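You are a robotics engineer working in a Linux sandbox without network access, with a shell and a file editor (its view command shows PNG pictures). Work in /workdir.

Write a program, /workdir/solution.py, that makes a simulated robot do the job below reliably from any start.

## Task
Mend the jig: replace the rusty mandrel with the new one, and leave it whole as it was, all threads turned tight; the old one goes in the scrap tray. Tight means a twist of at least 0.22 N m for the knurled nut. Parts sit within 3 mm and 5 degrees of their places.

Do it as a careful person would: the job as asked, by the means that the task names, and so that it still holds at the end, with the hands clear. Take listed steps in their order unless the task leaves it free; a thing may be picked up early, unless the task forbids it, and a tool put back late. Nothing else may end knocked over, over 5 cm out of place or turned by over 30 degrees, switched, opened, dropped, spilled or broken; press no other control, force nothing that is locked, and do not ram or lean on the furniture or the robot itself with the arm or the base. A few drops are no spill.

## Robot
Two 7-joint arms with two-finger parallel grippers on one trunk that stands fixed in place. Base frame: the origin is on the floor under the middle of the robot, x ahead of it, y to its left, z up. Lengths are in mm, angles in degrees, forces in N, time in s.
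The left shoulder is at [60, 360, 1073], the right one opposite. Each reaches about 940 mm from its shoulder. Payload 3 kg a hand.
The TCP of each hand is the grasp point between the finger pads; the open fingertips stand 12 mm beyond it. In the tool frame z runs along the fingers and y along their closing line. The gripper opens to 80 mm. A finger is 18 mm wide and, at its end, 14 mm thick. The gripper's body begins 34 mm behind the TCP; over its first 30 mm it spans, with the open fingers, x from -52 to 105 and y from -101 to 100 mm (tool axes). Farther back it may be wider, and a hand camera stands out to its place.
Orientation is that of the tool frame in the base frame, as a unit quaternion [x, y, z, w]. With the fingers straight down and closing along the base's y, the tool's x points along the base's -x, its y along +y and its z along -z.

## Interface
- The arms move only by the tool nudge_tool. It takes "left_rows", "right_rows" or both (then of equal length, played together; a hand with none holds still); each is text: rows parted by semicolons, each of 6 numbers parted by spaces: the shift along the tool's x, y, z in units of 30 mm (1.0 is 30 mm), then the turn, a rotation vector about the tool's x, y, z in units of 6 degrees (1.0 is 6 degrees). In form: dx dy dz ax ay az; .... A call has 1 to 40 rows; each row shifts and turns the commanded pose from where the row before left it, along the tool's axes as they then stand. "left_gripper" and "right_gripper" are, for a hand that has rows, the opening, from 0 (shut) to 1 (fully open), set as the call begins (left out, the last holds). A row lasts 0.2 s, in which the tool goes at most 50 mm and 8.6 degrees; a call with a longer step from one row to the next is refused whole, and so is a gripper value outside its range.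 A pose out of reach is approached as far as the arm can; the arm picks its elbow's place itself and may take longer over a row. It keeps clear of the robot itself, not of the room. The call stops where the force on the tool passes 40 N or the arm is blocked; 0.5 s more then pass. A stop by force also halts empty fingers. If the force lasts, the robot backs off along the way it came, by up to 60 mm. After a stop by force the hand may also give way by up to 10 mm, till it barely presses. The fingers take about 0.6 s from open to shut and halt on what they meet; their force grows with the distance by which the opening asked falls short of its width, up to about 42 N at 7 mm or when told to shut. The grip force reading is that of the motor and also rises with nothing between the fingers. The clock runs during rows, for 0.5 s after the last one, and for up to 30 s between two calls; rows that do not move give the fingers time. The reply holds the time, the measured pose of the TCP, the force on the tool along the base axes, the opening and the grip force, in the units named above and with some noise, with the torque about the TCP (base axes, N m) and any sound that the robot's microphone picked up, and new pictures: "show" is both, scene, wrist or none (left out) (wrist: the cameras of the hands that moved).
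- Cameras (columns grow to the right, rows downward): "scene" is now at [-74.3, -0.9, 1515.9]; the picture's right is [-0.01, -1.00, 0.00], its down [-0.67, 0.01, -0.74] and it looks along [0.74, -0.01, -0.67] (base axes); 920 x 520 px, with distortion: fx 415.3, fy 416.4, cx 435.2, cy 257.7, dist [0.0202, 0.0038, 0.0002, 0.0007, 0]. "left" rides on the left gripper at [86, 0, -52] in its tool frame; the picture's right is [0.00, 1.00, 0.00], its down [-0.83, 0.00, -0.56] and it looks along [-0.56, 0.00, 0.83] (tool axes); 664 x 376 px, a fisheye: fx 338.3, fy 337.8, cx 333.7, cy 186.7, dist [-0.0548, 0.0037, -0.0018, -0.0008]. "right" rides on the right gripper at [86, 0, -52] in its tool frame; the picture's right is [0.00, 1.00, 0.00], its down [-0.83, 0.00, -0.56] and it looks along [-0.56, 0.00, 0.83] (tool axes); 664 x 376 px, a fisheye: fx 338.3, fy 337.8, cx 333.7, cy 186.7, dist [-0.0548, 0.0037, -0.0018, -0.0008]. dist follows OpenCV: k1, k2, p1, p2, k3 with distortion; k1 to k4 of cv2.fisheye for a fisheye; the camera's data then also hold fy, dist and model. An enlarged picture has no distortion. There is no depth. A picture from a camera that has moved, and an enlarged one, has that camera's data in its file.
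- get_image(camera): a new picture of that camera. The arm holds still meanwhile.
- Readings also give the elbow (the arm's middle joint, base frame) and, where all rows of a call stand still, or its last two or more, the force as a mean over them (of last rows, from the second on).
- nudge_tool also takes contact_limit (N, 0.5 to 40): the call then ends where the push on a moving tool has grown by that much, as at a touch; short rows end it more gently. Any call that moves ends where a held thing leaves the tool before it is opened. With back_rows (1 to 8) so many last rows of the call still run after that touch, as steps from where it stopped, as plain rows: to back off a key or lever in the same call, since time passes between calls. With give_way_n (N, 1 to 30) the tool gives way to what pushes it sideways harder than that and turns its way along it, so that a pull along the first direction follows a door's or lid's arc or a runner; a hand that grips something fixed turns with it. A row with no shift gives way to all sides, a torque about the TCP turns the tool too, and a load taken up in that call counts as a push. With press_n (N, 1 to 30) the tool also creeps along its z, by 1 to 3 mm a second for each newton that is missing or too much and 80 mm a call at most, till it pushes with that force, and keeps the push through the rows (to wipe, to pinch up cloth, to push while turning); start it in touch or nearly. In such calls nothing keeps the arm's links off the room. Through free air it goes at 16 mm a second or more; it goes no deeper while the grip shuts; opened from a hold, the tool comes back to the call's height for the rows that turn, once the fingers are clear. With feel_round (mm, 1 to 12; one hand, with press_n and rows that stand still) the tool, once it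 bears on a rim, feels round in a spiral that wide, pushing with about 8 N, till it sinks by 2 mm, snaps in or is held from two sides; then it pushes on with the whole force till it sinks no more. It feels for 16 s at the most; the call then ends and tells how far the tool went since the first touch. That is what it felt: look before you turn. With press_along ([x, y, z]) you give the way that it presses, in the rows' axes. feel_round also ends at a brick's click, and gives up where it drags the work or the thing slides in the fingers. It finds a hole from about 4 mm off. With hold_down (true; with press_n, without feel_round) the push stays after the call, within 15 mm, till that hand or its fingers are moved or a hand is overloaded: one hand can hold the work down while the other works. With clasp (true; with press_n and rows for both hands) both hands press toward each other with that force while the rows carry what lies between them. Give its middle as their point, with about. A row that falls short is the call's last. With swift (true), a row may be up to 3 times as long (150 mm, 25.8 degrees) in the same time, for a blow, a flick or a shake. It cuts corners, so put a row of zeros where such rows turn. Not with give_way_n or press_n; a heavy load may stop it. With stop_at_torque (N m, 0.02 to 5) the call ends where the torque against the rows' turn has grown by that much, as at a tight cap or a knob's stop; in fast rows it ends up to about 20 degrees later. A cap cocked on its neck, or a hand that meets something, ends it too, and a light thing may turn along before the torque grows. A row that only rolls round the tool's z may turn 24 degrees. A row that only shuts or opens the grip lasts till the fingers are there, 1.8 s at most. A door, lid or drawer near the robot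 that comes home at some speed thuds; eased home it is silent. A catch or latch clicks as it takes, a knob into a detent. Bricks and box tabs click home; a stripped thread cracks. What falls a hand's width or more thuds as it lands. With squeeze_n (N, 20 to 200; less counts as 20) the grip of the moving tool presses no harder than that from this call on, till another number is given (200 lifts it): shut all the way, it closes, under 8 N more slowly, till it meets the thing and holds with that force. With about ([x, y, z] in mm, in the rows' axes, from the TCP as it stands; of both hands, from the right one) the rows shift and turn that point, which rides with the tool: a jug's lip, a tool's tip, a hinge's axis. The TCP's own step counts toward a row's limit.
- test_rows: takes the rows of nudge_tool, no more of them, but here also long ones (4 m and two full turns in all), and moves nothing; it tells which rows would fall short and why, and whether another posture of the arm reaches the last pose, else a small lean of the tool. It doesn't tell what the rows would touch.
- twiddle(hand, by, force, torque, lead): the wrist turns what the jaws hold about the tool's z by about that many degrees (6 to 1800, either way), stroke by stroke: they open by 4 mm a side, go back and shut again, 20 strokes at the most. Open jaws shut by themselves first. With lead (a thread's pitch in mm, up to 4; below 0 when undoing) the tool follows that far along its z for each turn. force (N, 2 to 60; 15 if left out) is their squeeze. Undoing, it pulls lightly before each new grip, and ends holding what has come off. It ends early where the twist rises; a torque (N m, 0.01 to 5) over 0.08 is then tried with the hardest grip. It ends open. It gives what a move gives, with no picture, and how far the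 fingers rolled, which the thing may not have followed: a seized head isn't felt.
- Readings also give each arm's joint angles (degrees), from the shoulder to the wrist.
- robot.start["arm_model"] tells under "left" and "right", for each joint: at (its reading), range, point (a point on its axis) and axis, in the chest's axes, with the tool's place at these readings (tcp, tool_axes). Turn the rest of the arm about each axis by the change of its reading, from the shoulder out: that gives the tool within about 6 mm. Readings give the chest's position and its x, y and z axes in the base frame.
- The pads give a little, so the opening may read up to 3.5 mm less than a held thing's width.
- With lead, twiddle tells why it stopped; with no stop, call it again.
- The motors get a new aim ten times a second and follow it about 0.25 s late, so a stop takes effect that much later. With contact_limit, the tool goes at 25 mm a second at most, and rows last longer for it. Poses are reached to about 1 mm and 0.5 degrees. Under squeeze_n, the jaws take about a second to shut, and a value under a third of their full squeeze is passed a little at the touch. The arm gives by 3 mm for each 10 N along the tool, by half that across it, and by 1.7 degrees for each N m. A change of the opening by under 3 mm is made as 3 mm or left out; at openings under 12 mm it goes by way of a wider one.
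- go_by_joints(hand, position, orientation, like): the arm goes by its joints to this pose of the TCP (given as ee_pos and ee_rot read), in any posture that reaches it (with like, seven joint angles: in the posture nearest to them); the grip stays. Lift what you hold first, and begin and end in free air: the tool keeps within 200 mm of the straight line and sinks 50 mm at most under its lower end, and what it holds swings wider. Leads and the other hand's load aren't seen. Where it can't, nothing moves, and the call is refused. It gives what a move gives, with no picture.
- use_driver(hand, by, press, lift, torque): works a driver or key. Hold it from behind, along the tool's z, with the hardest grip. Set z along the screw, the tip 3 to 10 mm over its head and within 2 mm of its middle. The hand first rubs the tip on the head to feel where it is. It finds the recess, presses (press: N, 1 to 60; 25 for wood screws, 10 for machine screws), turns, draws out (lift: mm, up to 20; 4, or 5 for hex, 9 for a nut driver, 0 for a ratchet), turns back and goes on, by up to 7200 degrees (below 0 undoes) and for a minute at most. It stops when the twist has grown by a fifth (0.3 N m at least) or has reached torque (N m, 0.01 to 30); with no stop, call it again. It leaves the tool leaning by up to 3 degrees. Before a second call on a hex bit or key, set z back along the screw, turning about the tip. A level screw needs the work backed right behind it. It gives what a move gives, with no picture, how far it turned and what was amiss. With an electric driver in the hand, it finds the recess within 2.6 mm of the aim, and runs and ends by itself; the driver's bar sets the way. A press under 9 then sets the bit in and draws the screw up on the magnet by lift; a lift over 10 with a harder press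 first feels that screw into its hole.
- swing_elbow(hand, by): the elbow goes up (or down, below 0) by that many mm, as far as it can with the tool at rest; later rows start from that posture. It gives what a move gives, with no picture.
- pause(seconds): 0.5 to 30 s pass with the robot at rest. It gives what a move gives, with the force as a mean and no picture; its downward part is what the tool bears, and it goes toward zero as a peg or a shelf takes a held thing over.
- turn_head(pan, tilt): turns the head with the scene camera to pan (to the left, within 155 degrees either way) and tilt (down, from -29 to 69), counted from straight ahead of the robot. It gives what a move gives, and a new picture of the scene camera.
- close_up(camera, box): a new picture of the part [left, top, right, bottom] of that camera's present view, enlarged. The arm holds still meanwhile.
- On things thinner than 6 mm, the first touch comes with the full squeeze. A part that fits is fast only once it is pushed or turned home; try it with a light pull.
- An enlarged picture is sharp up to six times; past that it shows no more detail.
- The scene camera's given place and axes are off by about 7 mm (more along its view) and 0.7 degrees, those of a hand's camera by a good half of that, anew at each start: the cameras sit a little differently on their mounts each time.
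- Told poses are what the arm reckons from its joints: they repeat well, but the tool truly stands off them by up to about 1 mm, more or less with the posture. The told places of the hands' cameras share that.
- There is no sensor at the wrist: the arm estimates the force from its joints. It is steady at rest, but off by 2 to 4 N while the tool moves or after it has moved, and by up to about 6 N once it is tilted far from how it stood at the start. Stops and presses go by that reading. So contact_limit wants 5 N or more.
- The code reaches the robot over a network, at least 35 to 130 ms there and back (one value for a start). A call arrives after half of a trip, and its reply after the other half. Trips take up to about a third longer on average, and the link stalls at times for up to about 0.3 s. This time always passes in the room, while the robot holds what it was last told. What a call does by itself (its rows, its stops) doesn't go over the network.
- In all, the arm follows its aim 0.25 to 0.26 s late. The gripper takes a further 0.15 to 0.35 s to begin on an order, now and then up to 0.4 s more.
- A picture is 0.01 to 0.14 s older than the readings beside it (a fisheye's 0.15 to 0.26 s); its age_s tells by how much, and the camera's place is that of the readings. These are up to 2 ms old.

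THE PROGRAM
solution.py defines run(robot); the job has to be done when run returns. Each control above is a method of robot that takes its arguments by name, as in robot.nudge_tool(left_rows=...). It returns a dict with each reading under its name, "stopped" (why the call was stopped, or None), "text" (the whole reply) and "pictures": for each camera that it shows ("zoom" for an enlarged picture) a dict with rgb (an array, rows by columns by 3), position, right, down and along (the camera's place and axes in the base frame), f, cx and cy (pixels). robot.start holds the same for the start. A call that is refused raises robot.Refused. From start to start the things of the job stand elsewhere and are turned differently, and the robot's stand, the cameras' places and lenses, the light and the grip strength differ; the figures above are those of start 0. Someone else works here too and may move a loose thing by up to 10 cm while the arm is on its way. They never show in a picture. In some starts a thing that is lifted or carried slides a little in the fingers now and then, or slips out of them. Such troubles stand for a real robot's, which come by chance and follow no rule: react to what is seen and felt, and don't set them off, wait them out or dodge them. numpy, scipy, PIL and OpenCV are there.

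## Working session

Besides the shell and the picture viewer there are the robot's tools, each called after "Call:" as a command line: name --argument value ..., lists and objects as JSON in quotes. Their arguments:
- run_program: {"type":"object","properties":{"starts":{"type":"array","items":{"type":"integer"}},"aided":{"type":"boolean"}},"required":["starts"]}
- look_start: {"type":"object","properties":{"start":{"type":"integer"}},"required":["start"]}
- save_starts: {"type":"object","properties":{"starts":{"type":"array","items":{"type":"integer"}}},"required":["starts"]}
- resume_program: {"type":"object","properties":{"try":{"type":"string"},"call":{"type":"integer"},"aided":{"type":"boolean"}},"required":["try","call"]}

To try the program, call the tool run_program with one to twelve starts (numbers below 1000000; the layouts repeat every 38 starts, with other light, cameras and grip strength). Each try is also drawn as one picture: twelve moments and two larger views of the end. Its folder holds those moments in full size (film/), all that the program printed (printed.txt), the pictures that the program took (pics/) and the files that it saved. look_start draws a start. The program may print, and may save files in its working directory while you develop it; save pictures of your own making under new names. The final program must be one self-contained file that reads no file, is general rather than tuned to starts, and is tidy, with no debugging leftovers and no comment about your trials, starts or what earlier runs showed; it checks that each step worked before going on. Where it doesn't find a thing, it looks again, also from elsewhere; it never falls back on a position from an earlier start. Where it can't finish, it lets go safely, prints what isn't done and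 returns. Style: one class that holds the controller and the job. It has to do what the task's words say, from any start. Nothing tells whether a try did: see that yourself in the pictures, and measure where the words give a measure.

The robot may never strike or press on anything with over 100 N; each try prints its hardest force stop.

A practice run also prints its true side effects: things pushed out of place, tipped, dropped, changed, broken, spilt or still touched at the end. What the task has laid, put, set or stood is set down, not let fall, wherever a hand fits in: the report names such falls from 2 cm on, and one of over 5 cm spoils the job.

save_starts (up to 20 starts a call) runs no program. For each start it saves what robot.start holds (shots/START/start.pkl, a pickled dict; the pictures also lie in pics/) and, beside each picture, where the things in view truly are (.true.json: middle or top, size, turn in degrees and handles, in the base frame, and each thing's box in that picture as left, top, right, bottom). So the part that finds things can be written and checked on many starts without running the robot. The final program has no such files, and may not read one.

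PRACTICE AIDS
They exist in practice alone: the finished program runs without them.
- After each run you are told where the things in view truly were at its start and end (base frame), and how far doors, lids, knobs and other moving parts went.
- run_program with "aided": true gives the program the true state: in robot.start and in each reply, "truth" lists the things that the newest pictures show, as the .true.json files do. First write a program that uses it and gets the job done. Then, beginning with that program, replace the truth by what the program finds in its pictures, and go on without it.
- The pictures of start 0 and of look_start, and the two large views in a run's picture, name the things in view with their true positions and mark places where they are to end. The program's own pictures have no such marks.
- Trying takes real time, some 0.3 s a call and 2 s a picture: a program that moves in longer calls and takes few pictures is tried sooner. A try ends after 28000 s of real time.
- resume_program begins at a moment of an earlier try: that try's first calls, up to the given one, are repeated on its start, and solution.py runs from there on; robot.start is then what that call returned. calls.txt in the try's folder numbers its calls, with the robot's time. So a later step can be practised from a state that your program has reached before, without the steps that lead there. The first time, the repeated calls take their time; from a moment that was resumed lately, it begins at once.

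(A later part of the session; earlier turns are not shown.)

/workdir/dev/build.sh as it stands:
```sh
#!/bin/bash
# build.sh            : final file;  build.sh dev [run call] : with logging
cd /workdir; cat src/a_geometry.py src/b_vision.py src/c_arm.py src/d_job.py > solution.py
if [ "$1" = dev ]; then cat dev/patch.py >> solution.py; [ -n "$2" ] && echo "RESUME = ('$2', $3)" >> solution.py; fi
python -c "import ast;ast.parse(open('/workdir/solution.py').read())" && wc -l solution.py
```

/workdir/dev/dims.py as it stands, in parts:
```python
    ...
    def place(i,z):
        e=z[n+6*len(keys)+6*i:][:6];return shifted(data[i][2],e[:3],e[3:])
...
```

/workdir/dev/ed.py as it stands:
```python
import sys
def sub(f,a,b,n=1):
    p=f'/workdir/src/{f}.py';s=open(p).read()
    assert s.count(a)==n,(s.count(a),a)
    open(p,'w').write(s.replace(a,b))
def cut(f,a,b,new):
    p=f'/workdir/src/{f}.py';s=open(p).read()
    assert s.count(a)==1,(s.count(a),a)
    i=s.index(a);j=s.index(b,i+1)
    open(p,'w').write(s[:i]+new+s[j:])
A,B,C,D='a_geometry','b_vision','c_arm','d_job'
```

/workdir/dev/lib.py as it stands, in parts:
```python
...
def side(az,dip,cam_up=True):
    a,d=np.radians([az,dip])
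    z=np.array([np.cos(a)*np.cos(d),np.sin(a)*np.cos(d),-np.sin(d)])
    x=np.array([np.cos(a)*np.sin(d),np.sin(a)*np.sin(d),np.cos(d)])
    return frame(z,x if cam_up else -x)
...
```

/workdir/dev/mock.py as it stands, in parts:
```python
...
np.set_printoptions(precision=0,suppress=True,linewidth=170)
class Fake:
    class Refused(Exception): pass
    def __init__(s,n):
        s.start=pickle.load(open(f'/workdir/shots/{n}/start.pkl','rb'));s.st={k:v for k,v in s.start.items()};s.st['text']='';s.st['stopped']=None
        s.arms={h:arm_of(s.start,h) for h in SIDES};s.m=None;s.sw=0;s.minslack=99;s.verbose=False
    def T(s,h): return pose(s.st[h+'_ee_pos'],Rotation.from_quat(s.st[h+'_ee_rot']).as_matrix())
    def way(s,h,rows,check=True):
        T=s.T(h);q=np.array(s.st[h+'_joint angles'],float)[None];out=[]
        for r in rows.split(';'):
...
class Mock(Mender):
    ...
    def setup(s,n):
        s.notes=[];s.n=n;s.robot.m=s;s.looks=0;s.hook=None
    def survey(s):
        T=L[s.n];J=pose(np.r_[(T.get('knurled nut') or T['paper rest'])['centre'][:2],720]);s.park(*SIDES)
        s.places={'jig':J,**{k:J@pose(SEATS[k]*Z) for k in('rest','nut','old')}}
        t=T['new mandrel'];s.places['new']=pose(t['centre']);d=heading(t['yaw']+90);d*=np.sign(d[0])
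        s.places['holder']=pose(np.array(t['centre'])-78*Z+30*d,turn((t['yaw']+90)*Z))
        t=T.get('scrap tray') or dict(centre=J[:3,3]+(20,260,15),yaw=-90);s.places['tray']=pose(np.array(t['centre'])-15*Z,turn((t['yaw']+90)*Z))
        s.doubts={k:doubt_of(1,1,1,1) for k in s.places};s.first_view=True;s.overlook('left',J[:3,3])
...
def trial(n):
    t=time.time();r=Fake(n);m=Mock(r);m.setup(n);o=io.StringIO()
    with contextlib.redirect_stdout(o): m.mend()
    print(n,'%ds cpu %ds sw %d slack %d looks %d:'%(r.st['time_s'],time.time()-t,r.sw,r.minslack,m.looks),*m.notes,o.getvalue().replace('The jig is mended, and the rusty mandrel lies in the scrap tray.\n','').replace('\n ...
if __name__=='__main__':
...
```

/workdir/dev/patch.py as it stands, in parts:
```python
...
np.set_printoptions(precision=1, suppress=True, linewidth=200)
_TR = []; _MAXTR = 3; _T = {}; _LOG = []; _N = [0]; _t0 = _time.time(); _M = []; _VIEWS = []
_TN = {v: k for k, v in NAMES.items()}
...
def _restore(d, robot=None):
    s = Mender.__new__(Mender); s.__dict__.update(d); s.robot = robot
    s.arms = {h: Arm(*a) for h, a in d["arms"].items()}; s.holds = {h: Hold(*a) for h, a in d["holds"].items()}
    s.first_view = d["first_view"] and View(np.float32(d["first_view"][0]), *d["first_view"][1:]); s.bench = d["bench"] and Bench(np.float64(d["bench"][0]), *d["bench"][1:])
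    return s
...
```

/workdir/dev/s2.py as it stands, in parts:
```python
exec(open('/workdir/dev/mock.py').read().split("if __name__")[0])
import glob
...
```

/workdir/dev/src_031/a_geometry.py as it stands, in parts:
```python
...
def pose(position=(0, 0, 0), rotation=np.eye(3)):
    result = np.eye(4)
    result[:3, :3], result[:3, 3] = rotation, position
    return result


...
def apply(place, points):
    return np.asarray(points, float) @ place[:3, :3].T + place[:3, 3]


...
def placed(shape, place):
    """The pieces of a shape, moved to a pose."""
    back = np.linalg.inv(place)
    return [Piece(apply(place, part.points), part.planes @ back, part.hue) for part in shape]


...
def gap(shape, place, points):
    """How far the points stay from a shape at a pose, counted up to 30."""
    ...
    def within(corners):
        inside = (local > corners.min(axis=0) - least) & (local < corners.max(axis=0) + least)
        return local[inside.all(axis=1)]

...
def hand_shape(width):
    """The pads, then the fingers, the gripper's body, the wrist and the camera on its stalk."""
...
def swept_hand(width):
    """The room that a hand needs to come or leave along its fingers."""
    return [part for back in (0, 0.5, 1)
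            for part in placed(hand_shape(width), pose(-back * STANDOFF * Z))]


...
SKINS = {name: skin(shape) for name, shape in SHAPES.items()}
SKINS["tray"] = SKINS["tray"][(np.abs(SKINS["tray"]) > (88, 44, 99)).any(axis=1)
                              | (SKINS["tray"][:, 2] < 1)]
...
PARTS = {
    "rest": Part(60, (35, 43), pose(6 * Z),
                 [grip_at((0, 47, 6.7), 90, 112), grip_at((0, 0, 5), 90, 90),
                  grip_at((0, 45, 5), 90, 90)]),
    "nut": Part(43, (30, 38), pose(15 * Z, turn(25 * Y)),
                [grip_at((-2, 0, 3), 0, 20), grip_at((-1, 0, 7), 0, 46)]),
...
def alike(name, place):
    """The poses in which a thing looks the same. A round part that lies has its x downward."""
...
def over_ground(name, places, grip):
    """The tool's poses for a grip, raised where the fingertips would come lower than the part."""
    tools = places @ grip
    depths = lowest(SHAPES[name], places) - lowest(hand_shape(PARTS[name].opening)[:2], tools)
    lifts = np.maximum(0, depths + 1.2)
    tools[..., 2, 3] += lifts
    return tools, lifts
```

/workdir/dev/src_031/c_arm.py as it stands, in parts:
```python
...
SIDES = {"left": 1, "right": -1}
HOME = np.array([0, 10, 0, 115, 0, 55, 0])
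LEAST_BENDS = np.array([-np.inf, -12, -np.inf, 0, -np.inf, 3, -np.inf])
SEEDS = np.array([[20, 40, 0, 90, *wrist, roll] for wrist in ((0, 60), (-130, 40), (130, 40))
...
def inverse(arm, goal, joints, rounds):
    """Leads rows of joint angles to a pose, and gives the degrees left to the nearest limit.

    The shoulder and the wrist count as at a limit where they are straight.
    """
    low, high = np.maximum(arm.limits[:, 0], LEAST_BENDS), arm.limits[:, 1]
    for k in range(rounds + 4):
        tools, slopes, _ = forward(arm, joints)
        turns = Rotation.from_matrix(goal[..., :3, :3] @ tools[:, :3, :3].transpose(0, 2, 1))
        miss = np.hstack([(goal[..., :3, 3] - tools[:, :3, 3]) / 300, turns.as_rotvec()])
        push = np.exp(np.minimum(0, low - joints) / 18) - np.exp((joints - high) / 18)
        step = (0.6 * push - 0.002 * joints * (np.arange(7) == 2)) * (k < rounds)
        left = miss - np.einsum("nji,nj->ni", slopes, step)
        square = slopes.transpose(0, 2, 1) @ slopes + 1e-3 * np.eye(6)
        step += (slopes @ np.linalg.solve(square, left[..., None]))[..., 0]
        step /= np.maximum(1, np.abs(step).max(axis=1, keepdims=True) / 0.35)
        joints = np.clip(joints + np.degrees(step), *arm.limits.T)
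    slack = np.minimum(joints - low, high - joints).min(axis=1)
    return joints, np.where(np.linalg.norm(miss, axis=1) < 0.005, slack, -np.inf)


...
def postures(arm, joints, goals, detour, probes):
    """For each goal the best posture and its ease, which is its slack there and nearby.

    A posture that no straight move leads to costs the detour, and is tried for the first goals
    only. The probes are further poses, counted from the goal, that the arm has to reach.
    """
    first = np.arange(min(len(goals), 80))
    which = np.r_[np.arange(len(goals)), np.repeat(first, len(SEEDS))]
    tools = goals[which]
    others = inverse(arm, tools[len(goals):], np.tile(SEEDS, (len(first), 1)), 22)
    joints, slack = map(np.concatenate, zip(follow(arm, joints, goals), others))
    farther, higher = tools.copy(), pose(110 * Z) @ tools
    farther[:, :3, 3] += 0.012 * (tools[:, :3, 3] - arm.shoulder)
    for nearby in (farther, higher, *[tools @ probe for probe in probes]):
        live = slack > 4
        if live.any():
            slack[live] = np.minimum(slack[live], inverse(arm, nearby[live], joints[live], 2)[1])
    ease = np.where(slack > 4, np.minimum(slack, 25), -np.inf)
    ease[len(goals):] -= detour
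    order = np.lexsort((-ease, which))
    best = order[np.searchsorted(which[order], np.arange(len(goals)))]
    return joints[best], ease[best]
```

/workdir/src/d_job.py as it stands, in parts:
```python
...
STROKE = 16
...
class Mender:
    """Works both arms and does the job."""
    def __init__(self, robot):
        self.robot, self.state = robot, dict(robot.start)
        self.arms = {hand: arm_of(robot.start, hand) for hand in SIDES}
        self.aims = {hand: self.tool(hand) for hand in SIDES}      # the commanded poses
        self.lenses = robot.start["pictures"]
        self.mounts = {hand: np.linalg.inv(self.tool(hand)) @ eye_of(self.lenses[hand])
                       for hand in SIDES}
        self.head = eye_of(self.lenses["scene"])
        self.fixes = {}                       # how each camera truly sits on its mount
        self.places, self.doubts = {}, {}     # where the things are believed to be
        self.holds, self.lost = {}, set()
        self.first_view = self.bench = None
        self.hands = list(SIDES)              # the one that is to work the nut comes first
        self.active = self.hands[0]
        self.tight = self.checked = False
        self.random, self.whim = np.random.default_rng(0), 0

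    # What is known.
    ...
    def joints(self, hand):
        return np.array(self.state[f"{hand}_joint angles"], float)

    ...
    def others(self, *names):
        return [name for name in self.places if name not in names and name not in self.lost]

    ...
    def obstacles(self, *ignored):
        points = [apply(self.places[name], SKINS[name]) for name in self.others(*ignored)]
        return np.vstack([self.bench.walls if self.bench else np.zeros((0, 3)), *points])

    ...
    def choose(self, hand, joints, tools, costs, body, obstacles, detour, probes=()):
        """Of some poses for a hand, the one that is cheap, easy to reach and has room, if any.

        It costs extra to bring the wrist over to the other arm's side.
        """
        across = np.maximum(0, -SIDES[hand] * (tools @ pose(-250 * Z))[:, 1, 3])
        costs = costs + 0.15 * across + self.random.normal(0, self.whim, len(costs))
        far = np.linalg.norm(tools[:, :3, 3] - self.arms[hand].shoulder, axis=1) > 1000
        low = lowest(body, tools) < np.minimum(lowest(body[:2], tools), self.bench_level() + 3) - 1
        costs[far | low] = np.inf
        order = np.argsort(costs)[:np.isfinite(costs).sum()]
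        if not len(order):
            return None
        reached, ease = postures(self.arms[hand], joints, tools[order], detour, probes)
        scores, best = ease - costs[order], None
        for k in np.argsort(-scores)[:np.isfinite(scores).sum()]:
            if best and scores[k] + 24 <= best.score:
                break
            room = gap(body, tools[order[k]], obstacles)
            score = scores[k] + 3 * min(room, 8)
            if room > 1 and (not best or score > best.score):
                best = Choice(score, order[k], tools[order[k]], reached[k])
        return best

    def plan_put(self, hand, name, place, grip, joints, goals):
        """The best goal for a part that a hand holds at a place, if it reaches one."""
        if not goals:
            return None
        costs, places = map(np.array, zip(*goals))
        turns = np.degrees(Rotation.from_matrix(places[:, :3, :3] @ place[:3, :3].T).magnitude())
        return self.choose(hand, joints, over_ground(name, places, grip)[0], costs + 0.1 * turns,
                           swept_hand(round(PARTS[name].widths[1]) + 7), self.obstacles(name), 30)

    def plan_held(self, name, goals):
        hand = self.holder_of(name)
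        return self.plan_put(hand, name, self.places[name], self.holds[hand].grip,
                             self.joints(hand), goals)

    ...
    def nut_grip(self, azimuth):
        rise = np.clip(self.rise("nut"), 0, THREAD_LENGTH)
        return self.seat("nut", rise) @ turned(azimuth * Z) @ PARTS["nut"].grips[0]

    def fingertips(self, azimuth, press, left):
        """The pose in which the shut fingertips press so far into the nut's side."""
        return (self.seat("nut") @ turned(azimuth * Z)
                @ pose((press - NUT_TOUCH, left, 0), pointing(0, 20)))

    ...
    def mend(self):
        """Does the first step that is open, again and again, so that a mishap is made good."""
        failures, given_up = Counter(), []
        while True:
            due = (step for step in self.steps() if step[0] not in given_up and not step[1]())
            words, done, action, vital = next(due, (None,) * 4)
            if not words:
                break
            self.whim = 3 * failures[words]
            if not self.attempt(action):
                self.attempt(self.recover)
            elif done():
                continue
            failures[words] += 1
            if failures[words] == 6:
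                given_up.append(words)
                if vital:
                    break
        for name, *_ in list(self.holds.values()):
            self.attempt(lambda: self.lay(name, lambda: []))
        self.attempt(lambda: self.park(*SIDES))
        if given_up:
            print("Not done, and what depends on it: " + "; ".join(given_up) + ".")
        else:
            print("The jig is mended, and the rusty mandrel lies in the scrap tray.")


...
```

```bash
cd /workdir && cat > /tmp/e.py <<'EOF'
exec(open('/workdir/dev/ed.py').read())
sub(C,'''LEAST_BENDS = np.array([-np.inf, -12, -np.inf, 0, -np.inf, 3, -np.inf])''','''LEAST_BENDS = np.array([-np.inf, -12, -np.inf, 26, -np.inf, 3, -np.inf])''')
sub(C,'''    The shoulder and the wrist count as at a limit where they are straight.''','''    The shoulder, the elbow and the wrist count as at a limit where they are about straight.''')
sub(C,'''    farther, higher = tools.copy(), pose(110 * Z) @ tools
    farther[:, :3, 3] += 0.012 * (tools[:, :3, 3] - arm.shoulder)
    for nearby in (farther, higher, *[tools @ probe for probe in probes]):''','''    for nearby in (pose(110 * Z) @ tools, *[tools @ probe for probe in probes]):''')
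EOF
python /tmp/e.py
python - <<'EOF'
p='/workdir/dev/mock.py';s=open(p).read()
s=s.replace("['centre'][:2],720]);s.park","['centre'][:2],720]+JIT);s.park").replace("class Fake:","JIT=np.array(eval(os.environ.get('JIT','0,0,0')),float)\nclass Fake:")
open(p,'w').write(s)
EOF
export OMP_NUM_THREADS=1; (JIT=4,-4,-2 python dev/mock.py $(seq 0 18) > /tmp/m1.txt 2>&1 &  JIT=4,-4,-2 python dev/mock.py $(seq 19 37) > /tmp/m2.txt 2>&1; wait); cat /tmp/m1.txt /tmp/m2.txt | cut -c1-420
```

```text
0 389s cpu 12s sw 3 slack 7 looks 31: rest l az-90 dip68 up-37 -> [-76 318] az-119 dip68 up-37 | nut l -6 nut l az-6 dip20 up93 old r az0 dip5 up99 -> [-156   78] az90 dip81 up-15 | new r az-50 dip16 up96 -> [0 0]  | -> [0 0]  | nut l -4 old l az-90 dip89 up0 -> [  6 207] az-144 dip89 up0 | rest l az-120 dip68 up-37 -> [0 0] az-89 dip68 up-37 | 
1 390s cpu 13s sw 3 slack 3 looks 31: rest l az-90 dip68 up-37 -> [-92 318] az-119 dip68 up-37 | nut l -8 nut l az-8 dip20 up93 old r az0 dip5 up99 -> [-156   78] az90 dip81 up-15 | new r az-24 dip5 up99 -> [0 0]  | -> [0 0]  | nut l -2 old l az-90 dip89 up0 -> [  9 192] az-164 dip89 up0 | rest l az-120 dip68 up-37 -> [0 0] az-90 dip68 up-37 | 
2 406s cpu 12s sw 5 slack -4 looks 31: rest r az89 dip68 up-37 -> [  84 -178] az90 dip68 up-37 | nut l -6 nut l az-6 dip20 up93 old r az0 dip5 up99 -> [-156   78] az90 dip81 up-15 | new r az-10 dip5 up99 -> [0 0]  | -> [0 0]  | nut l -6 old l az-90 dip89 up0 -> [ 28 284] az-178 dip89 up0 | rest r az89 dip68 up-37 -> [0 0] az90 dip68 up-37 | 
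3 454s cpu 15s sw 7 slack 5 looks 35: rest l az-90 dip68 up-37 -> [ 84 110] az-59 dip67 up-37 | nut l -8 nut l az-8 dip20 up93 old r az0 dip5 up99 -> [-156   78] az90 dip81 up-15 | new r az-14 dip5 up99 -> [0 0]  | -> [0 0]  | nut l -8 old l az-90 dip89 up0 -> [-16 248] az-176 dip89 up0 | rest l az119 dip90 up0 -> [-92 126] az94 dip89 up0 | rest l az0 dip68 up-37 -> [0 0] az-90 dip67 up-37 | 406 s: the paper rest nee
4 401s cpu 13s sw 6 slack 1 looks 31: rest l az-90 dip68 up-37 -> [-76 256] az-120 dip68 up-37 | nut l -8 nut l az-8 dip20 up93 old r az-10 dip5 up99 -> [-92 144] az149 dip81 up-15 | new r az29 dip5 up99 -> [0 0]  | -> [0 0]  | nut l -10 old l az-30 dip89 up0 -> [ 70 178] az-6 dip89 up0 | rest l az-120 dip68 up-37 -> [0 0] az-89 dip68 up-37 | 
5 399s cpu 14s sw 3 slack -9 looks 31: rest r az89 dip68 up-37 -> [ -60 -194] az90 dip68 up-37 | nut l -8 nut l az-8 dip20 up93 old r az0 dip5 up99 -> [-156   78] az90 dip81 up-15 | new r az75 dip16 up96 -> [0 0]  | -> [0 0]  | nut l -8 old l az-90 dip89 up0 -> [ 10 239] az-24 dip89 up0 | rest r az89 dip68 up-37 -> [0 0] az90 dip67 up-37 | 
6 394s cpu 14s sw 2 slack 2 looks 31: rest r az89 dip68 up-37 -> [-124 -192] az90 dip68 up-37 | nut l -8 nut l az-8 dip20 up93 old r az-10 dip5 up99 -> [-76 128] az-179 dip81 up-15 | new r az-50 dip16 up96 -> [0 0]  | -> [0 0]  | nut l -10 old l az180 dip81 up-15 -> [ 20 260] az-179 dip81 up-15 | rest r az89 dip68 up-37 -> [0 0] az90 dip68 up-37 | 
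7 448s cpu 18s sw 5 slack 10 looks 35: rest l az-90 dip68 up-37 -> [ 84 126] az-59 dip67 up-37 | nut l -8 nut l az-8 dip20 up93 old r az0 dip5 up99 -> [-156   78] az90 dip81 up-15 | new r az-59 dip15 up96 -> [0 0]  | -> [0 0]  | nut l -8 old l az-90 dip89 up0 -> [-48 265] az179 dip89 up0 | rest l az119 dip90 up0 -> [-92 126] az105 dip89 up0 | rest l az0 dip68 up-37 -> [0 0] az-90 dip68 up-37 | 401 s: the paper rest n
8 397s cpu 11s sw 4 slack 11 looks 31: rest r az89 dip68 up-37 -> [  68 -178] az75 dip68 up-37 | nut l -8 nut l az-8 dip20 up93 old r az0 dip5 up99 -> [-156   78] az90 dip81 up-15 | new r az-19 dip5 up99 -> [0 0]  | -> [0 0]  | nut l -8 old l az-90 dip89 up0 -> [  0 293] az-33 dip89 up0 | rest r az74 dip68 up-37 -> [0 0] az90 dip68 up-37 | 
9 380s cpu 12s sw 2 slack 6 looks 31: rest l az-90 dip68 up-37 -> [ 20 144] az0 dip68 up-37 | nut l -8 nut l az-8 dip20 up93 old r az-10 dip5 up99 -> [-156   96] az90 dip81 up-15 | new r az-14 dip5 up99 -> [0 0]  | -> [0 0]  | nut l -10 old l az-90 dip89 up0 -> [ 27 283] az15 dip89 up0 | rest l az0 dip68 up-37 -> [0 0] az-89 dip68 up-37 | 
10 390s cpu 11s sw 4 slack -8 looks 31: rest l az-90 dip68 up-37 -> [ -92 -178] az-90 dip68 up-37 | nut l -8 nut l az-8 dip20 up93 old r az0 dip5 up99 -> [-156   78] az90 dip81 up-15 | new r az-24 dip5 up99 -> [0 0]  | -> [0 0]  | nut l -8 old l az-90 dip89 up0 -> [-27 206] az-26 dip89 up0 | rest l az-90 dip68 up-37 -> [0 0] az-89 dip68 up-37 | 
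11 435s cpu 17s sw 5 slack 5 looks 35: rest l az-90 dip68 up-37 -> [ 68 142] az-60 dip68 up-37 | nut l -8 nut l az-8 dip20 up93 old r az0 dip5 up99 -> [-156   78] az90 dip81 up-15 | new r az-14 dip5 up99 -> [0 0]  | -> [0 0]  | nut l -8 old l az-90 dip89 up0 -> [-43 275] az-166 dip89 up0 | rest l az119 dip90 up0 -> [-92 126] az70 dip89 up0 | rest l az0 dip68 up-37 -> [0 0] az-90 dip67 up-37 | 387 s: the paper rest ne
12 392s cpu 14s sw 4 slack -2 looks 31: rest l az-90 dip68 up-37 -> [-108  254] az-90 dip67 up-37 | nut l -8 nut l az-8 dip20 up93 old r az0 dip5 up99 -> [-156   78] az90 dip81 up-15 | new r az-19 dip5 up99 -> [0 0]  | -> [0 0]  | nut l -8 old l az-90 dip89 up0 -> [ 62 259] az-31 dip89 up0 | rest l az-90 dip68 up-37 -> [0 0] az-90 dip68 up-37 | 
13 398s cpu 14s sw 6 slack -1 looks 31: rest l az-90 dip68 up-37 -> [ 68 318] az-75 dip68 up-37 | nut l -8 nut l az-8 dip20 up93 old r az0 dip5 up99 -> [-156   78] az90 dip81 up-15 | new r az-24 dip5 up99 -> [0 0]  | -> [0 0]  | nut l -8 old l az-90 dip89 up0 -> [  7 170] az-23 dip89 up0 | rest l az-75 dip68 up-37 -> [0 0] az-89 dip68 up-37 | 
14 393s cpu 15s sw 2 slack 7 looks 31: rest r az89 dip68 up-37 -> [ -44 -194] az90 dip68 up-37 | nut l -8 nut l az-8 dip20 up93 old r az0 dip5 up99 -> [-156   78] az90 dip81 up-15 | new r az35 dip16 up96 -> [0 0]  | -> [0 0]  | nut l -8 old l az-90 dip89 up0 -> [-70 239] az-14 dip89 up0 | rest r az89 dip68 up-37 -> [0 0] az90 dip68 up-37 | 
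15 390s cpu 12s sw 4 slack -10 looks 31: rest l az-90 dip68 up-37 -> [ 68 158] az-59 dip67 up-37 | nut l -8 nut l az-8 dip20 up93 old r az0 dip5 up99 -> [-156   78] az90 dip81 up-15 | new r az-35 dip5 up99 -> [0 0]  | -> [0 0]  | nut l -8 old l az-90 dip89 up0 -> [-13 301] az-157 dip89 up0 | rest l az-60 dip68 up-37 -> [0 0] az-90 dip68 up-37 | 
16 363s cpu 12s sw 4 slack -9 looks 27: rest l az-90 dip68 up-37 -> [  4 190] az-89 dip67 up-37 | nut l -8 nut l az-8 dip20 up93 old r az0 dip5 up99 -> [ -81 -131] az125 dip81 up-15 | new r az-30 dip5 up99 -> [0 0]  | -> [0 0]  | nut l -8 rest l az-90 dip68 up-37 -> [0 0] az-89 dip68 up-37 | 
17 387s cpu 10s sw 3 slack 7 looks 31: rest l az-90 dip68 up-37 -> [ 68 174] az-60 dip68 up-37 | nut l -8 nut l az-8 dip20 up93 old r az0 dip5 up99 -> [-156   78] az90 dip81 up-15 | new r az-55 dip5 up99 -> [0 0]  | -> [0 0]  | nut l -8 old l az-90 dip89 up0 -> [-51 295] az-148 dip89 up0 | rest l az-60 dip68 up-37 -> [0 0] az-90 dip68 up-37 | 
18 387s cpu 12s sw 3 slack 4 looks 31: rest l az-90 dip68 up-37 -> [-92 270] az-104 dip68 up-37 | nut l -8 nut l az-8 dip20 up93 old r az0 dip5 up99 -> [-156   78] az90 dip81 up-15 | new r az-24 dip5 up99 -> [0 0]  | -> [0 0]  | nut l -8 old l az-90 dip89 up0 -> [ 61 188] az-5 dip89 up0 | rest l az-105 dip68 up-37 -> [0 0] az-90 dip68 up-37 | 
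19 400s cpu 12s sw 3 slack 11 looks 31: rest l az-90 dip68 up-37 -> [ 84 142] az-59 dip67 up-37 | nut l -8 nut l az-8 dip20 up93 old r az0 dip5 up99 -> [-156   78] az90 dip81 up-15 | new r az-55 dip16 up96 -> [0 0]  | -> [0 0]  | nut l -8 old l az-90 dip89 up0 -> [ 20 287] az-165 dip89 up0 | rest l az-60 dip68 up-37 -> [0 0] az-90 dip68 up-37 | 
20 392s cpu 12s sw 4 slack -10 looks 31: rest l az-90 dip68 up-37 -> [ 68 336] az-74 dip68 up-37 | nut l -8 nut l az-8 dip20 up93 old r az-10 dip5 up99 -> [-156   96] az90 dip81 up-15 | new r az-35 dip5 up99 -> [0 0]  | -> [0 0]  | nut l -10 old l az-90 dip89 up0 -> [  7 175] az-26 dip89 up0 | rest l az-75 dip68 up-37 -> [0 0] az-89 dip67 up-37 | 
21 395s cpu 12s sw 2 slack 9 looks 31: rest r az89 dip68 up-37 -> [ -60 -194] az90 dip68 up-37 | nut l -6 nut l az-6 dip20 up93 old r az0 dip5 up99 -> [-156   78] az90 dip81 up-15 | new r az-30 dip5 up99 -> [0 0]  | -> [0 0]  | nut l -6 old l az-90 dip89 up0 -> [ 24 198] az-154 dip89 up0 | rest r az89 dip68 up-37 -> [0 0] az90 dip67 up-37 | 
22 63s cpu 5s sw 0 slack 15 looks 4: rest r az89 dip68 up-37 -> [  36 -192] az90 dip68 up-37 | 42 s: no hand has room to turn the nut / 47 s: no hand has room to turn the nut / 51 s: no hand has room to turn the nut / 53 s: no hand has room to turn the nut / 55 s: no hand has room to turn the nut / 57 s: no hand has room to turn the nut / Not done, and what depends on it: take the nut off. / 
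23 390s cpu 11s sw 7 slack -1 looks 27: rest r az89 dip68 up-37 -> [  84 -176] az90 dip68 up-37 | nut l -12 nut l az-12 dip20 up93 old r az-10 dip5 up99 -> [-34 157] az-4 dip81 up-15 | new r az35 dip5 up99 -> [0 0]  | -> [0 0]  | nut l -12 rest r az89 dip68 up-37 -> [0 0] az89 dip68 up-37 | 
24 391s cpu 12s sw 4 slack -2 looks 31: rest l az-90 dip68 up-37 -> [-108 -178] az-90 dip67 up-37 | nut l -8 nut l az-8 dip20 up93 old r az0 dip5 up99 -> [-156   78] az90 dip81 up-15 | new r az-35 dip5 up99 -> [0 0]  | -> [0 0]  | nut l -8 old l az-90 dip89 up0 -> [ 20 260] az179 dip89 up0 | rest l az-90 dip68 up-37 -> [0 0] az-89 dip68 up-37 | 
25 399s cpu 14s sw 4 slack 1 looks 31: rest r az89 dip68 up-37 -> [ -76 -194] az90 dip68 up-37 | nut l -8 nut l az-8 dip20 up93 old r az0 dip5 up99 -> [-156   78] az90 dip81 up-15 | new r az75 dip16 up96 -> [0 0]  | -> [0 0]  | nut l -8 old l az-90 dip89 up0 -> [-43 256] az-6 dip89 up0 | rest r az89 dip68 up-37 -> [0 0] az90 dip68 up-37 | 
26 402s cpu 14s sw 3 slack -9 looks 31: rest r az89 dip68 up-37 -> [  84 -178] az90 dip68 up-37 | nut l -8 nut l az-8 dip20 up93 old r az0 dip5 up99 -> [-156   78] az90 dip81 up-15 | new r az-14 dip5 up99 -> [0 0]  | -> [0 0]  | nut l -8 old l az-90 dip89 up0 -> [ 20 260] az179 dip89 up0 | rest r az89 dip68 up-37 -> [0 0] az90 dip68 up-37 | 
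27 453s cpu 17s sw 6 slack -2 looks 35: rest l az-90 dip68 up-37 -> [ 84 126] az-60 dip67 up-37 | nut l -8 nut l az-8 dip20 up93 old r az0 dip5 up99 -> [-156   78] az90 dip81 up-15 | new r az-50 dip5 up99 -> [0 0]  | -> [0 0]  | nut l -8 old l az-90 dip89 up0 -> [-18 239] az-146 dip89 up0 | rest l az119 dip90 up0 -> [-92 110] az105 dip89 up0 | rest l az0 dip68 up-37 -> [0 0] az-90 dip67 up-37 | 405 s: the paper rest 
28 393s cpu 11s sw 2 slack 2 looks 31: rest r az89 dip68 up-37 -> [ -76 -192] az90 dip68 up-37 | nut l -8 nut l az-8 dip20 up93 old r az-10 dip5 up99 -> [-156   96] az90 dip81 up-15 | new r az-19 dip5 up99 -> [0 0]  | -> [0 0]  | nut l -10 old l az-90 dip89 up0 -> [ 24 297] az0 dip89 up0 | rest r az89 dip68 up-37 -> [0 0] az90 dip67 up-37 | 
29 398s cpu 13s sw 2 slack 6 looks 31: rest r az89 dip68 up-37 -> [-108 -208] az90 dip68 up-37 | nut l -8 nut l az-8 dip20 up93 old r az-10 dip5 up99 -> [-156   96] az90 dip81 up-15 | new r az-24 dip5 up99 -> [0 0]  | -> [0 0]  | nut l -10 old l az-90 dip89 up0 -> [-33 277] az-169 dip89 up0 | rest r az89 dip68 up-37 -> [0 0] az90 dip67 up-37 | 
30 399s cpu 14s sw 3 slack -1 looks 31: rest r az89 dip68 up-37 -> [  68 -208] az74 dip68 up-37 | nut l -10 nut l az-10 dip20 up93 old r az-10 dip5 up99 -> [-156   96] az90 dip81 up-15 | new r az-30 dip5 up99 -> [0 0]  | -> [0 0]  | nut l -10 old l az-90 dip89 up0 -> [-34 250] az-147 dip89 up0 | rest r az74 dip68 up-37 -> [0 0] az90 dip68 up-37 | 
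31 400s cpu 15s sw 4 slack 0 looks 31: rest r az89 dip68 up-37 -> [  84 -178] az90 dip68 up-37 | nut l -8 nut l az-8 dip20 up93 old r az0 dip5 up99 -> [-156   78] az90 dip81 up-15 | new r az-14 dip5 up99 -> [0 0]  | -> [0 0]  | nut l -8 old l az-90 dip89 up0 -> [ 21 237] az-24 dip89 up0 | rest r az89 dip68 up-37 -> [0 0] az90 dip68 up-37 | 
32 395s cpu 14s sw 2 slack 13 looks 31: rest r az89 dip68 up-37 -> [ -60 -192] az90 dip68 up-37 | nut l -8 nut l az-8 dip20 up93 old r az-10 dip5 up99 -> [-76 128] az-179 dip81 up-15 | new r az-45 dip16 up96 -> [0 0]  | -> [0 0]  | nut l -10 old l az180 dip81 up-15 -> [ 24 242] az-167 dip81 up-15 | rest r az89 dip68 up-37 -> [0 0] az89 dip68 up-37 | 
33 407s cpu 14s sw 4 slack -2 looks 31: rest l az-90 dip68 up-37 -> [ 84 158] az-60 dip67 up-37 | nut l -8 nut l az-8 dip20 up93 old r az0 dip5 up99 -> [-156   78] az90 dip81 up-15 | new r az-10 dip5 up99 -> [0 0]  | -> [0 0]  | nut l -8 old l az-90 dip89 up0 -> [-21 290] az-160 dip89 up0 | rest l az-60 dip68 up-37 -> [0 0] az-90 dip68 up-37 | 
34 424s cpu 15s sw 8 slack 7 looks 31: rest l az-90 dip68 up-37 -> [-60 256] az-90 dip68 up-37 | nut l -8 nut l az-8 dip20 up93 old r az-10 dip5 up99 -> [-76 128] az-179 dip81 up-15 | new r az-24 dip5 up99 -> [0 0]  | -> [0 0]  | nut l -10 old l az0 dip89 up0 -> [ 93 262] az-9 dip89 up0 | rest l az-90 dip68 up-37 -> [0 0] az-89 dip68 up-37 | 
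35 382s cpu 13s sw 5 slack -2 looks 27: rest r az89 dip68 up-37 -> [  68 -256] az75 dip68 up-37 | nut l -8 nut l az-8 dip20 up93 old r az-14 dip16 up96 -> [-55 234] az15 dip70 up-33 | new r az-30 dip5 up99 -> [0 0]  | -> [0 0]  | nut l -10 rest r az74 dip68 up-37 -> [0 0] az90 dip68 up-37 | 
36 397s cpu 11s sw 2 slack 2 looks 31: rest r az89 dip68 up-37 -> [ -92 -336] az74 dip68 up-37 | nut l -8 nut l az-8 dip20 up93 old r az-10 dip5 up99 -> [-156   96] az90 dip81 up-15 | new r az-19 dip5 up99 -> [0 0]  | -> [0 0]  | nut l -10 old l az-90 dip89 up0 -> [ 11 254] az-162 dip89 up0 | rest r az74 dip68 up-37 -> [0 0] az90 dip67 up-37 | 
37 390s cpu 11s sw 8 slack -18 looks 27: rest l az-90 dip68 up-37 -> [ 68 336] az-90 dip68 up-37 | nut l -8 nut l az-8 dip20 up93 old r az-10 dip5 up99 -> [-21 186] az-11 dip81 up-15 | new r az-19 dip5 up99 -> [0 0]  | -> [0 0]  | nut l -10 rest l az-90 dip68 up-37 -> [0 0] az-89 dip67 up-37 | 
```

```bash
cd /workdir && sed -i 's/"rest": Part(60,/"rest": Part(50,/' src/a_geometry.py && cat > /tmp/d.py <<'EOF'
import os;os.environ['JIT']='4,-4,-2'
exec(open('/workdir/dev/mock.py').read().split("if __name__")[0])
np.set_printoptions(precision=1)
def face_nut(s):
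    print({k:(s.within('jig',v)[:3,3].round()) for k,v in s.places.items()}, s.places['jig'][:3,3])
    back=np.linalg.inv(s.nut_grip(0))
    grips = [back @ s.nut_grip(a) for a in (STROKE / 2, STROKE)]
    rolls = [back @ s.fingertips(0, press, left) for press in (3, -4) for left in (-16, 16)]
    body = sum([placed(hand_shape(43), p) for p in grips]+ [placed(hand_shape(5), p) for p in rolls], swept_hand(43))
    az=np.arange(-42,28,4);print(az)
    for n in s.others('nut','old'):
        print(n,np.array([gap(body,s.nut_grip(a),apply(s.places[n],SKINS[n])) for a in az]))
    for h in SIDES:
        print(h,postures(s.arms[h],s.joints(h),np.array([s.nut_grip(a) for a in az]),3,grips[1:])[1])
    raise SystemExit
Mock.face_nut=face_nut
r=Fake(22);m=Mock(r);m.setup(22);m.mend()
EOF
python /tmp/d.py; grep -n "face_nut\|locate holder\|locate new\|locate whole" runs/031_start22/log.txt | cut -c1-200 | head -5
```

```text
{'jig': array([0., 0., 0.]), 'rest': array([  36., -192.,    6.]), 'nut': array([ 0.,  0., 44.]), 'old': array([ 0.,  0., 90.]), 'new': array([-128., -108.,   80.]), 'holder': array([-103., -124.,    2.]), 'tray': array([-31., 293.,   2.])} [789. -84. 718.]
[-42 -38 -34 -30 -26 -22 -18 -14 -10  -6  -2   2   6  10  14  18  22  26]
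jig [-6.7 -6.7 -6.4 -6.7 -3.8 -1.1  1.6  4.   6.1  6.3  4.1  1.7 -0.8 -3.7 -6.8 -6.6 -6.8 -6.7]
rest [30.  30.  30.  30.  30.  30.  30.  30.  30.  30.  30.  30.  27.9 26.9 26.  24.9 24.4 24.4]
new [ 30.   30.   30.   24.8  17.6  12.1   7.6   8.8   1.6  -3.  -11.3 -11.8 -11.3 -12.2 -23.6 -35.1 -46.6 -46.9]
holder [13.5 10.1  7.8  3.5  1.1  0.8  0.8  0.8  0.8  0.8  0.8  0.7  0.8  0.8  0.7  0.8  0.6  0.6]
tray [30. 30. 30. 30. 30. 30. 30. 30. 30. 30. 30. 30. 30. 30. 30. 30. 30. 30.]
left [-inf -inf -inf -inf -inf  6.8 13.6 17.5 21.4 19.9 17.9 18.2 12.5 -inf -inf -inf -inf -inf]
right [22.8 22.  22.  22.  22.  22.  22.  16.5  9.3  1.8 -inf -inf -inf -inf -inf -inf -inf -inf]
7: 13   20.8 locate whole OK [0.81] [783.  -80.7 719.9] tilt 0.2 yaw -0.3 moved [22.4  0.4] sd [0.2 0.2 0.3 0.1 0.1 0.1] 
10: 13   20.8 locate holder OK [0.99, 0.52, 0.48, 0.99, 0.42, 0.4] [ 684.5 -208.2  719.8] tilt 0.2 yaw -32.2 moved  sd [0.7 0.2 0.6 0.2 0.2 0.2] err [-2.5 -0.2 -0.2] true yaw -122.0 tilt 0
12: 13   20.8 locate new OK [0.83, 0.0] [ 658.5 -192.   796.2] tilt 0.7 yaw -32.0 moved  sd [1.2 0.3 1.3 0.3 1.1 3. ] err [-2.5  0.  -1.8] true yaw -122.0 tilt 0
52: 56  110.2 face_nut ('left', np.int64(-10))
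155:157  306.2 locate holder OK [0.99] [ 686.7 -207.9  720.6] tilt 0.3 yaw -32.1 moved [2.4 0.2] sd [0.2 0.1 0.2 0.2 0.2 0.1] err [-0.3  0.1  0.6] true yaw -122.0 tilt 0
```

```bash
cd /workdir && cat > /tmp/e.py <<'EOF'
exec(open('/workdir/dev/ed.py').read())
sub(D,'''        self.random, self.whim = np.random.default_rng(0), 0
''','''        self.random = np.random.default_rng(0)
        self.setbacks = 0                     # how often the present step has failed
''')
sub(D,'''        It costs extra to bring the wrist over to the other arm's side.
''','''        It costs extra to bring the wrist over to the other arm's side. After setbacks the choice
        is varied, and less room will do.
''')
sub(D,'''self.random.normal(0, self.whim, len(costs))''','''self.random.normal(0, 3 * self.setbacks, len(costs))''')
sub(D,'''            if room > 1 and (not best''','''            if room > 1 - self.setbacks and (not best''')
sub(D,'''            self.whim = 3 * failures[words]
''','''            self.setbacks = failures[words]
''')
EOF
python /tmp/e.py
python - <<'EOF'
p='/workdir/dev/mock.py';s=open(p).read()
s=s.replace("*m.notes,o.getvalue()","*(m.notes if os.environ.get('V') else [x for x in m.notes if 'SWITCH' in x]),o.getvalue()")
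open(p,'w').write(s)
EOF
export OMP_NUM_THREADS=1; (JIT=4,-4,-2 python dev/mock.py 3 7 11 27 22 > /tmp/m1.txt 2>&1; JIT=-4,4,-1 python dev/mock.py $(seq 0 15) >> /tmp/m1.txt 2>&1 &  JIT=-4,4,-1 python dev/mock.py $(seq 16 37) > /tmp/m2.txt 2>&1; wait); cat /tmp/m1.txt /tmp/m2.txt | sed 's/cpu [0-9]*s//' | cut -c1-200
```

```text
3 454s  sw 7 slack 5 looks 35: 406 s: the paper rest needs another grip / 
7 448s  sw 5 slack 10 looks 35: 401 s: the paper rest needs another grip / 
11 435s  sw 5 slack 5 looks 35: 387 s: the paper rest needs another grip / 
27 453s  sw 6 slack -2 looks 35: 405 s: the paper rest needs another grip / 
22 404s  sw 2 slack 15 looks 31: 42 s: no hand has room to turn the nut / 235 s: no hand has room to turn the nut / 
0 387s  sw 3 slack 7 looks 31: 
1 386s  sw 3 slack 3 looks 31: 
2 420s  sw 5 slack -4 looks 31: 
3 403s  sw 4 slack 11 looks 31: 
4 392s  sw 2 slack 1 looks 31: 
5 398s  sw 3 slack -9 looks 31: 
6 394s  sw 2 slack 2 looks 31: 
7 450s  sw 5 slack 10 looks 35: 402 s: the paper rest needs another grip / 
8 391s  sw 5 slack 11 looks 31: 
9 387s  sw 3 slack 6 looks 31: 
10 391s  sw 4 slack -8 looks 31: 
11 447s  sw 5 slack 5 looks 35: 399 s: the paper rest needs another grip / 
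12 390s  sw 4 slack -2 looks 31: 
13 398s  sw 6 slack -1 looks 31: 
14 392s  sw 2 slack 7 looks 31: 
15 390s  sw 4 slack -10 looks 31: 
16 362s  sw 4 slack -9 looks 27: 
17 430s  sw 3 slack 7 looks 35: 388 s: the paper rest needs another grip / 
18 386s  sw 3 slack 4 looks 31: 
19 412s  sw 3 slack 11 looks 31: 
20 393s  sw 4 slack -10 looks 31: 
21 406s  sw 2 slack 9 looks 31: 
Traceback (most recent call last):
  File "/workdir/dev/mock.py", line 80, in <module>
    for n in map(int,sys.argv[1:]): trial(n)
                                    ~~~~~^^^
  File "/workdir/dev/mock.py", line 77, in trial
    with contextlib.redirect_stdout(o): m.mend()
                                        ~~~~~~^^
  File "<string>", line 1543, in mend
  File "<string>", line 1507, in attempt
  File "<string>", line 1067, in find_lost
  File "<string>", line 1056, in views
  File "<string>", line 917, in overview
  File "<string>", line 777, in call
AttributeError: 'Fake' object has no attribute 'turn_head'
```

```bash
cd /workdir && cat > /tmp/d.py <<'EOF'
import os;os.environ['JIT']='-4,4,-1'
exec(open('/workdir/dev/mock.py').read().split("if __name__")[0])
np.set_printoptions(precision=1)
pp=Mender.plan_pick
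def dbg(s,name,goals,hands):
    r=pp(s,name,goals,hands)
    if r is None and (name!='old' or s.tight):
      print('NONE',name,hands,s.places[name][:3,3],{k:(s.within('jig',v)[:3,3].round()) for k,v in s.places.items()})
      frames=np.array(alike(name,s.places[name]))
      for hand in hands:
       for rank,grip in enumerate(PARTS[name].grips):
        tools,lifts=over_ground(name,frames,grip)
        j,e=postures(s.arms[hand],s.joints(hand),tools,3,())
        body=swept_hand(PARTS[name].opening)
        if name=='rest':
          print(hand,rank,e[:2],j[0].round(),j[1].round(),[{n:round(gap(body,t,apply(s.places[n],SKINS[n])),1) for n in s.places if gap(body,t,apply(s.places[n],SKINS[n]))<5} for t in tools[:2]],[round(gap(body,t,s.bench.walls)) for t in tools[:2]])
        else:
          g=np.array([gap(body,t,s.obstacles()) for t in tools]);print(hand,rank,[(5*k,round(e[k]),round(g[k])) for k in range(72) if e[k]>0 and g[k]>-4])
      raise SystemExit
    return r
Mock.plan_pick=dbg
n=int(sys.argv[1]);r=Fake(n);m=Mock(r);m.setup(n);m.mend()
EOF
python /tmp/d.py 7 | sed 's/np.float64//g'; python /tmp/d.py 22| sed 's/np.float64//g'
```

```text
NONE rest ['left', 'right'] [815.  92. 725.] {'jig': array([0., 0., 0.]), 'rest': array([ 84., 118.,   6.]), 'nut': array([ 0.,  0., 44.]), 'old': array([-40., 257.,  11.]), 'new': array([ 0.,  0., 90.]), 'holder': array([ -35., -226.,    1.]), 'tray': array([-40., 257.,   1.])}
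left 0 [ 24. -inf] [ 11.  62.   6.  78.  23.  27. -66.] [  24.   90.    3.   14.  -14.   91. -209.] [{'rest': (5.0), 'old': (-1.5)}, {'rest': (5.0)}] [10, -36]
left 1 [-inf -inf] [ 20.  91.  -1.  18.   1.  71. -41.] [  11.   84.   24.   34.  -27.   65. -209.] [{'jig': (-3.4)}, {'jig': (-3.4)}] [-16, -16]
left 2 [ 25. -inf] [ 18.  69.  -2.  58.   2.  52. -44.] [  13.   79.   19.   41.  -22.   62. -208.] [{'rest': (5.0)}, {'jig': (-0.5), 'rest': (5.0)}] [2, -31]
right 0 [-inf -inf] [ 41.  88. -16.  21.  -4.  73.  98.] [ 20.  91.  14.  17.   5.  74. -95.] [{'rest': (5.0), 'old': (-1.5)}, {'rest': (5.0)}] [10, -36]
right 1 [-inf -inf] [31. 90. -5. 16.  6. 73. 87.] [ 29.  90.   6.  16.  -6.  73. -84.] [{'jig': (-3.4)}, {'jig': (-3.4)}] [-16, -16]
right 2 [-inf -inf] [34. 90. -5. 17.  5. 72. 89.] [ 26.  92.   5.  14.  -5.  74. -87.] [{'rest': (5.0)}, {'jig': (-0.5), 'rest': (5.0)}] [2, -31]
NONE rest ['left', 'right'] [865.  76. 725.] {'jig': array([0., 0., 0.]), 'rest': array([ 84., 152.,   6.]), 'nut': array([ 0.,  0., 44.]), 'old': array([-23., 285.,  11.]), 'new': array([ 0.,  0., 90.]), 'holder': array([ -95., -132.,    1.]), 'tray': array([-23., 285.,   1.])}
left 0 [ 25. -inf] [ 15.  74.   0.  54.  25.  39. -62.] [  23.   79.   -1.   35.   -8.   81. -205.] [{'old': (-0.7)}, {'rest': (5.0)}] [9, -37]
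left 1 [-inf -inf] [ 20.  83.  -2.  30.   2.  65. -44.] [  15.   80.   10.   37.  -11.   63. -209.] [{'rest': (5.0)}, {'rest': (5.0)}] [-15, -15]
left 2 [-inf -inf] [ 19.  78.  -3.  40.   4.  61. -44.] [  19.   87.    7.   23.   -7.   68. -209.] [{'rest': (5.0)}, {'rest': (5.0)}] [1, -31]
right 0 [-inf -inf] [ 39.  76. -12.  42.  -8.  62.  95.] [ 14.  82.  18.  31.   1.  68. -93.] [{'old': (-0.7)}, {'rest': (5.0)}] [9, -37]
right 1 [-inf -inf] [28. 80. -1. 34.  1. 65. 82.] [ 24.  80.   8.  33.  -8.  66. -82.] [{'rest': (5.0)}, {'rest': (5.0)}] [-15, -15]
right 2 [-inf -inf] [31. 85. -1. 25.  1. 68. 86.] [ 21.  76.   7.  40.  -8.  62. -84.] [{'rest': (5.0)}, {'rest': (5.0)}] [1, -31]
```

```bash
cd /workdir && cat > /tmp/e.py <<'EOF'
exec(open('/workdir/dev/ed.py').read())
cut(A,'''SKINS["tray"] = SKINS''','''NAMES = ''','''FULL_TRAY = SKINS["tray"]
SKINS["tray"] = FULL_TRAY[(np.abs(FULL_TRAY[:, :2]) > (88, 44)).any(axis=1) | (FULL_TRAY[:, 2] < 1)]
''')
cut(D,'''        costs, places = map(np.array, zip(*goals))''','''    def plan_held''','''        costs, places = map(np.array, zip(*goals))
        turns = np.degrees(Rotation.from_matrix(places[:, :3, :3] @ place[:3, :3].T).magnitude())
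        obstacles = self.obstacles(name)
        if name != "old":
            obstacles = np.vstack([obstacles, apply(self.places["tray"], FULL_TRAY)])
        return self.choose(hand, joints, over_ground(name, places, grip)[0], costs + 0.1 * turns,
                           swept_hand(round(PARTS[name].widths[1]) + 7), obstacles, 30)

''')
EOF
python /tmp/e.py
export OMP_NUM_THREADS=1; (JIT=-4,4,-1 python dev/mock.py 7 11 17 22 23 24 25 26 27 28 29 > /tmp/m1.txt 2>&1 &  JIT=-4,4,-1 python dev/mock.py $(seq 30 37) 3 > /tmp/m2.txt 2>&1; wait); cat /tmp/m1.txt /tmp/m2.txt | sed 's/cpu [0-9]*s//' | cut -c1-200
```

```text
7 408s  sw 5 slack 10 looks 31: 
11 379s  sw 2 slack 13 looks 31: 
17 393s  sw 3 slack 7 looks 31: 
22 395s  sw 2 slack 15 looks 31: 
23 390s  sw 7 slack -1 looks 27: 
24 390s  sw 4 slack -2 looks 31: 
25 405s  sw 6 slack 1 looks 31: 
26 411s  sw 6 slack -9 looks 31: 
27 400s  sw 3 slack -2 looks 31: 
28 393s  sw 2 slack 2 looks 31: 
29 400s  sw 2 slack 6 looks 31: 
30 400s  sw 3 slack -1 looks 31: 
31 399s  sw 4 slack 0 looks 31: 
32 407s  sw 2 slack 12 looks 31: 
33 385s  sw 3 slack -2 looks 31: 
34 424s  sw 8 slack 7 looks 31: 
35 382s  sw 5 slack -2 looks 27: 
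36 384s  sw 2 slack 2 looks 31: 
37 372s  sw 4 slack -18 looks 27: 
3 403s  sw 4 slack 11 looks 31: 
```

```bash
cd /workdir && sed -i 's/_MAXTR = 3/_MAXTR = 8/' dev/patch.py && dev/build.sh dev
```

```text
1681 solution.py
```

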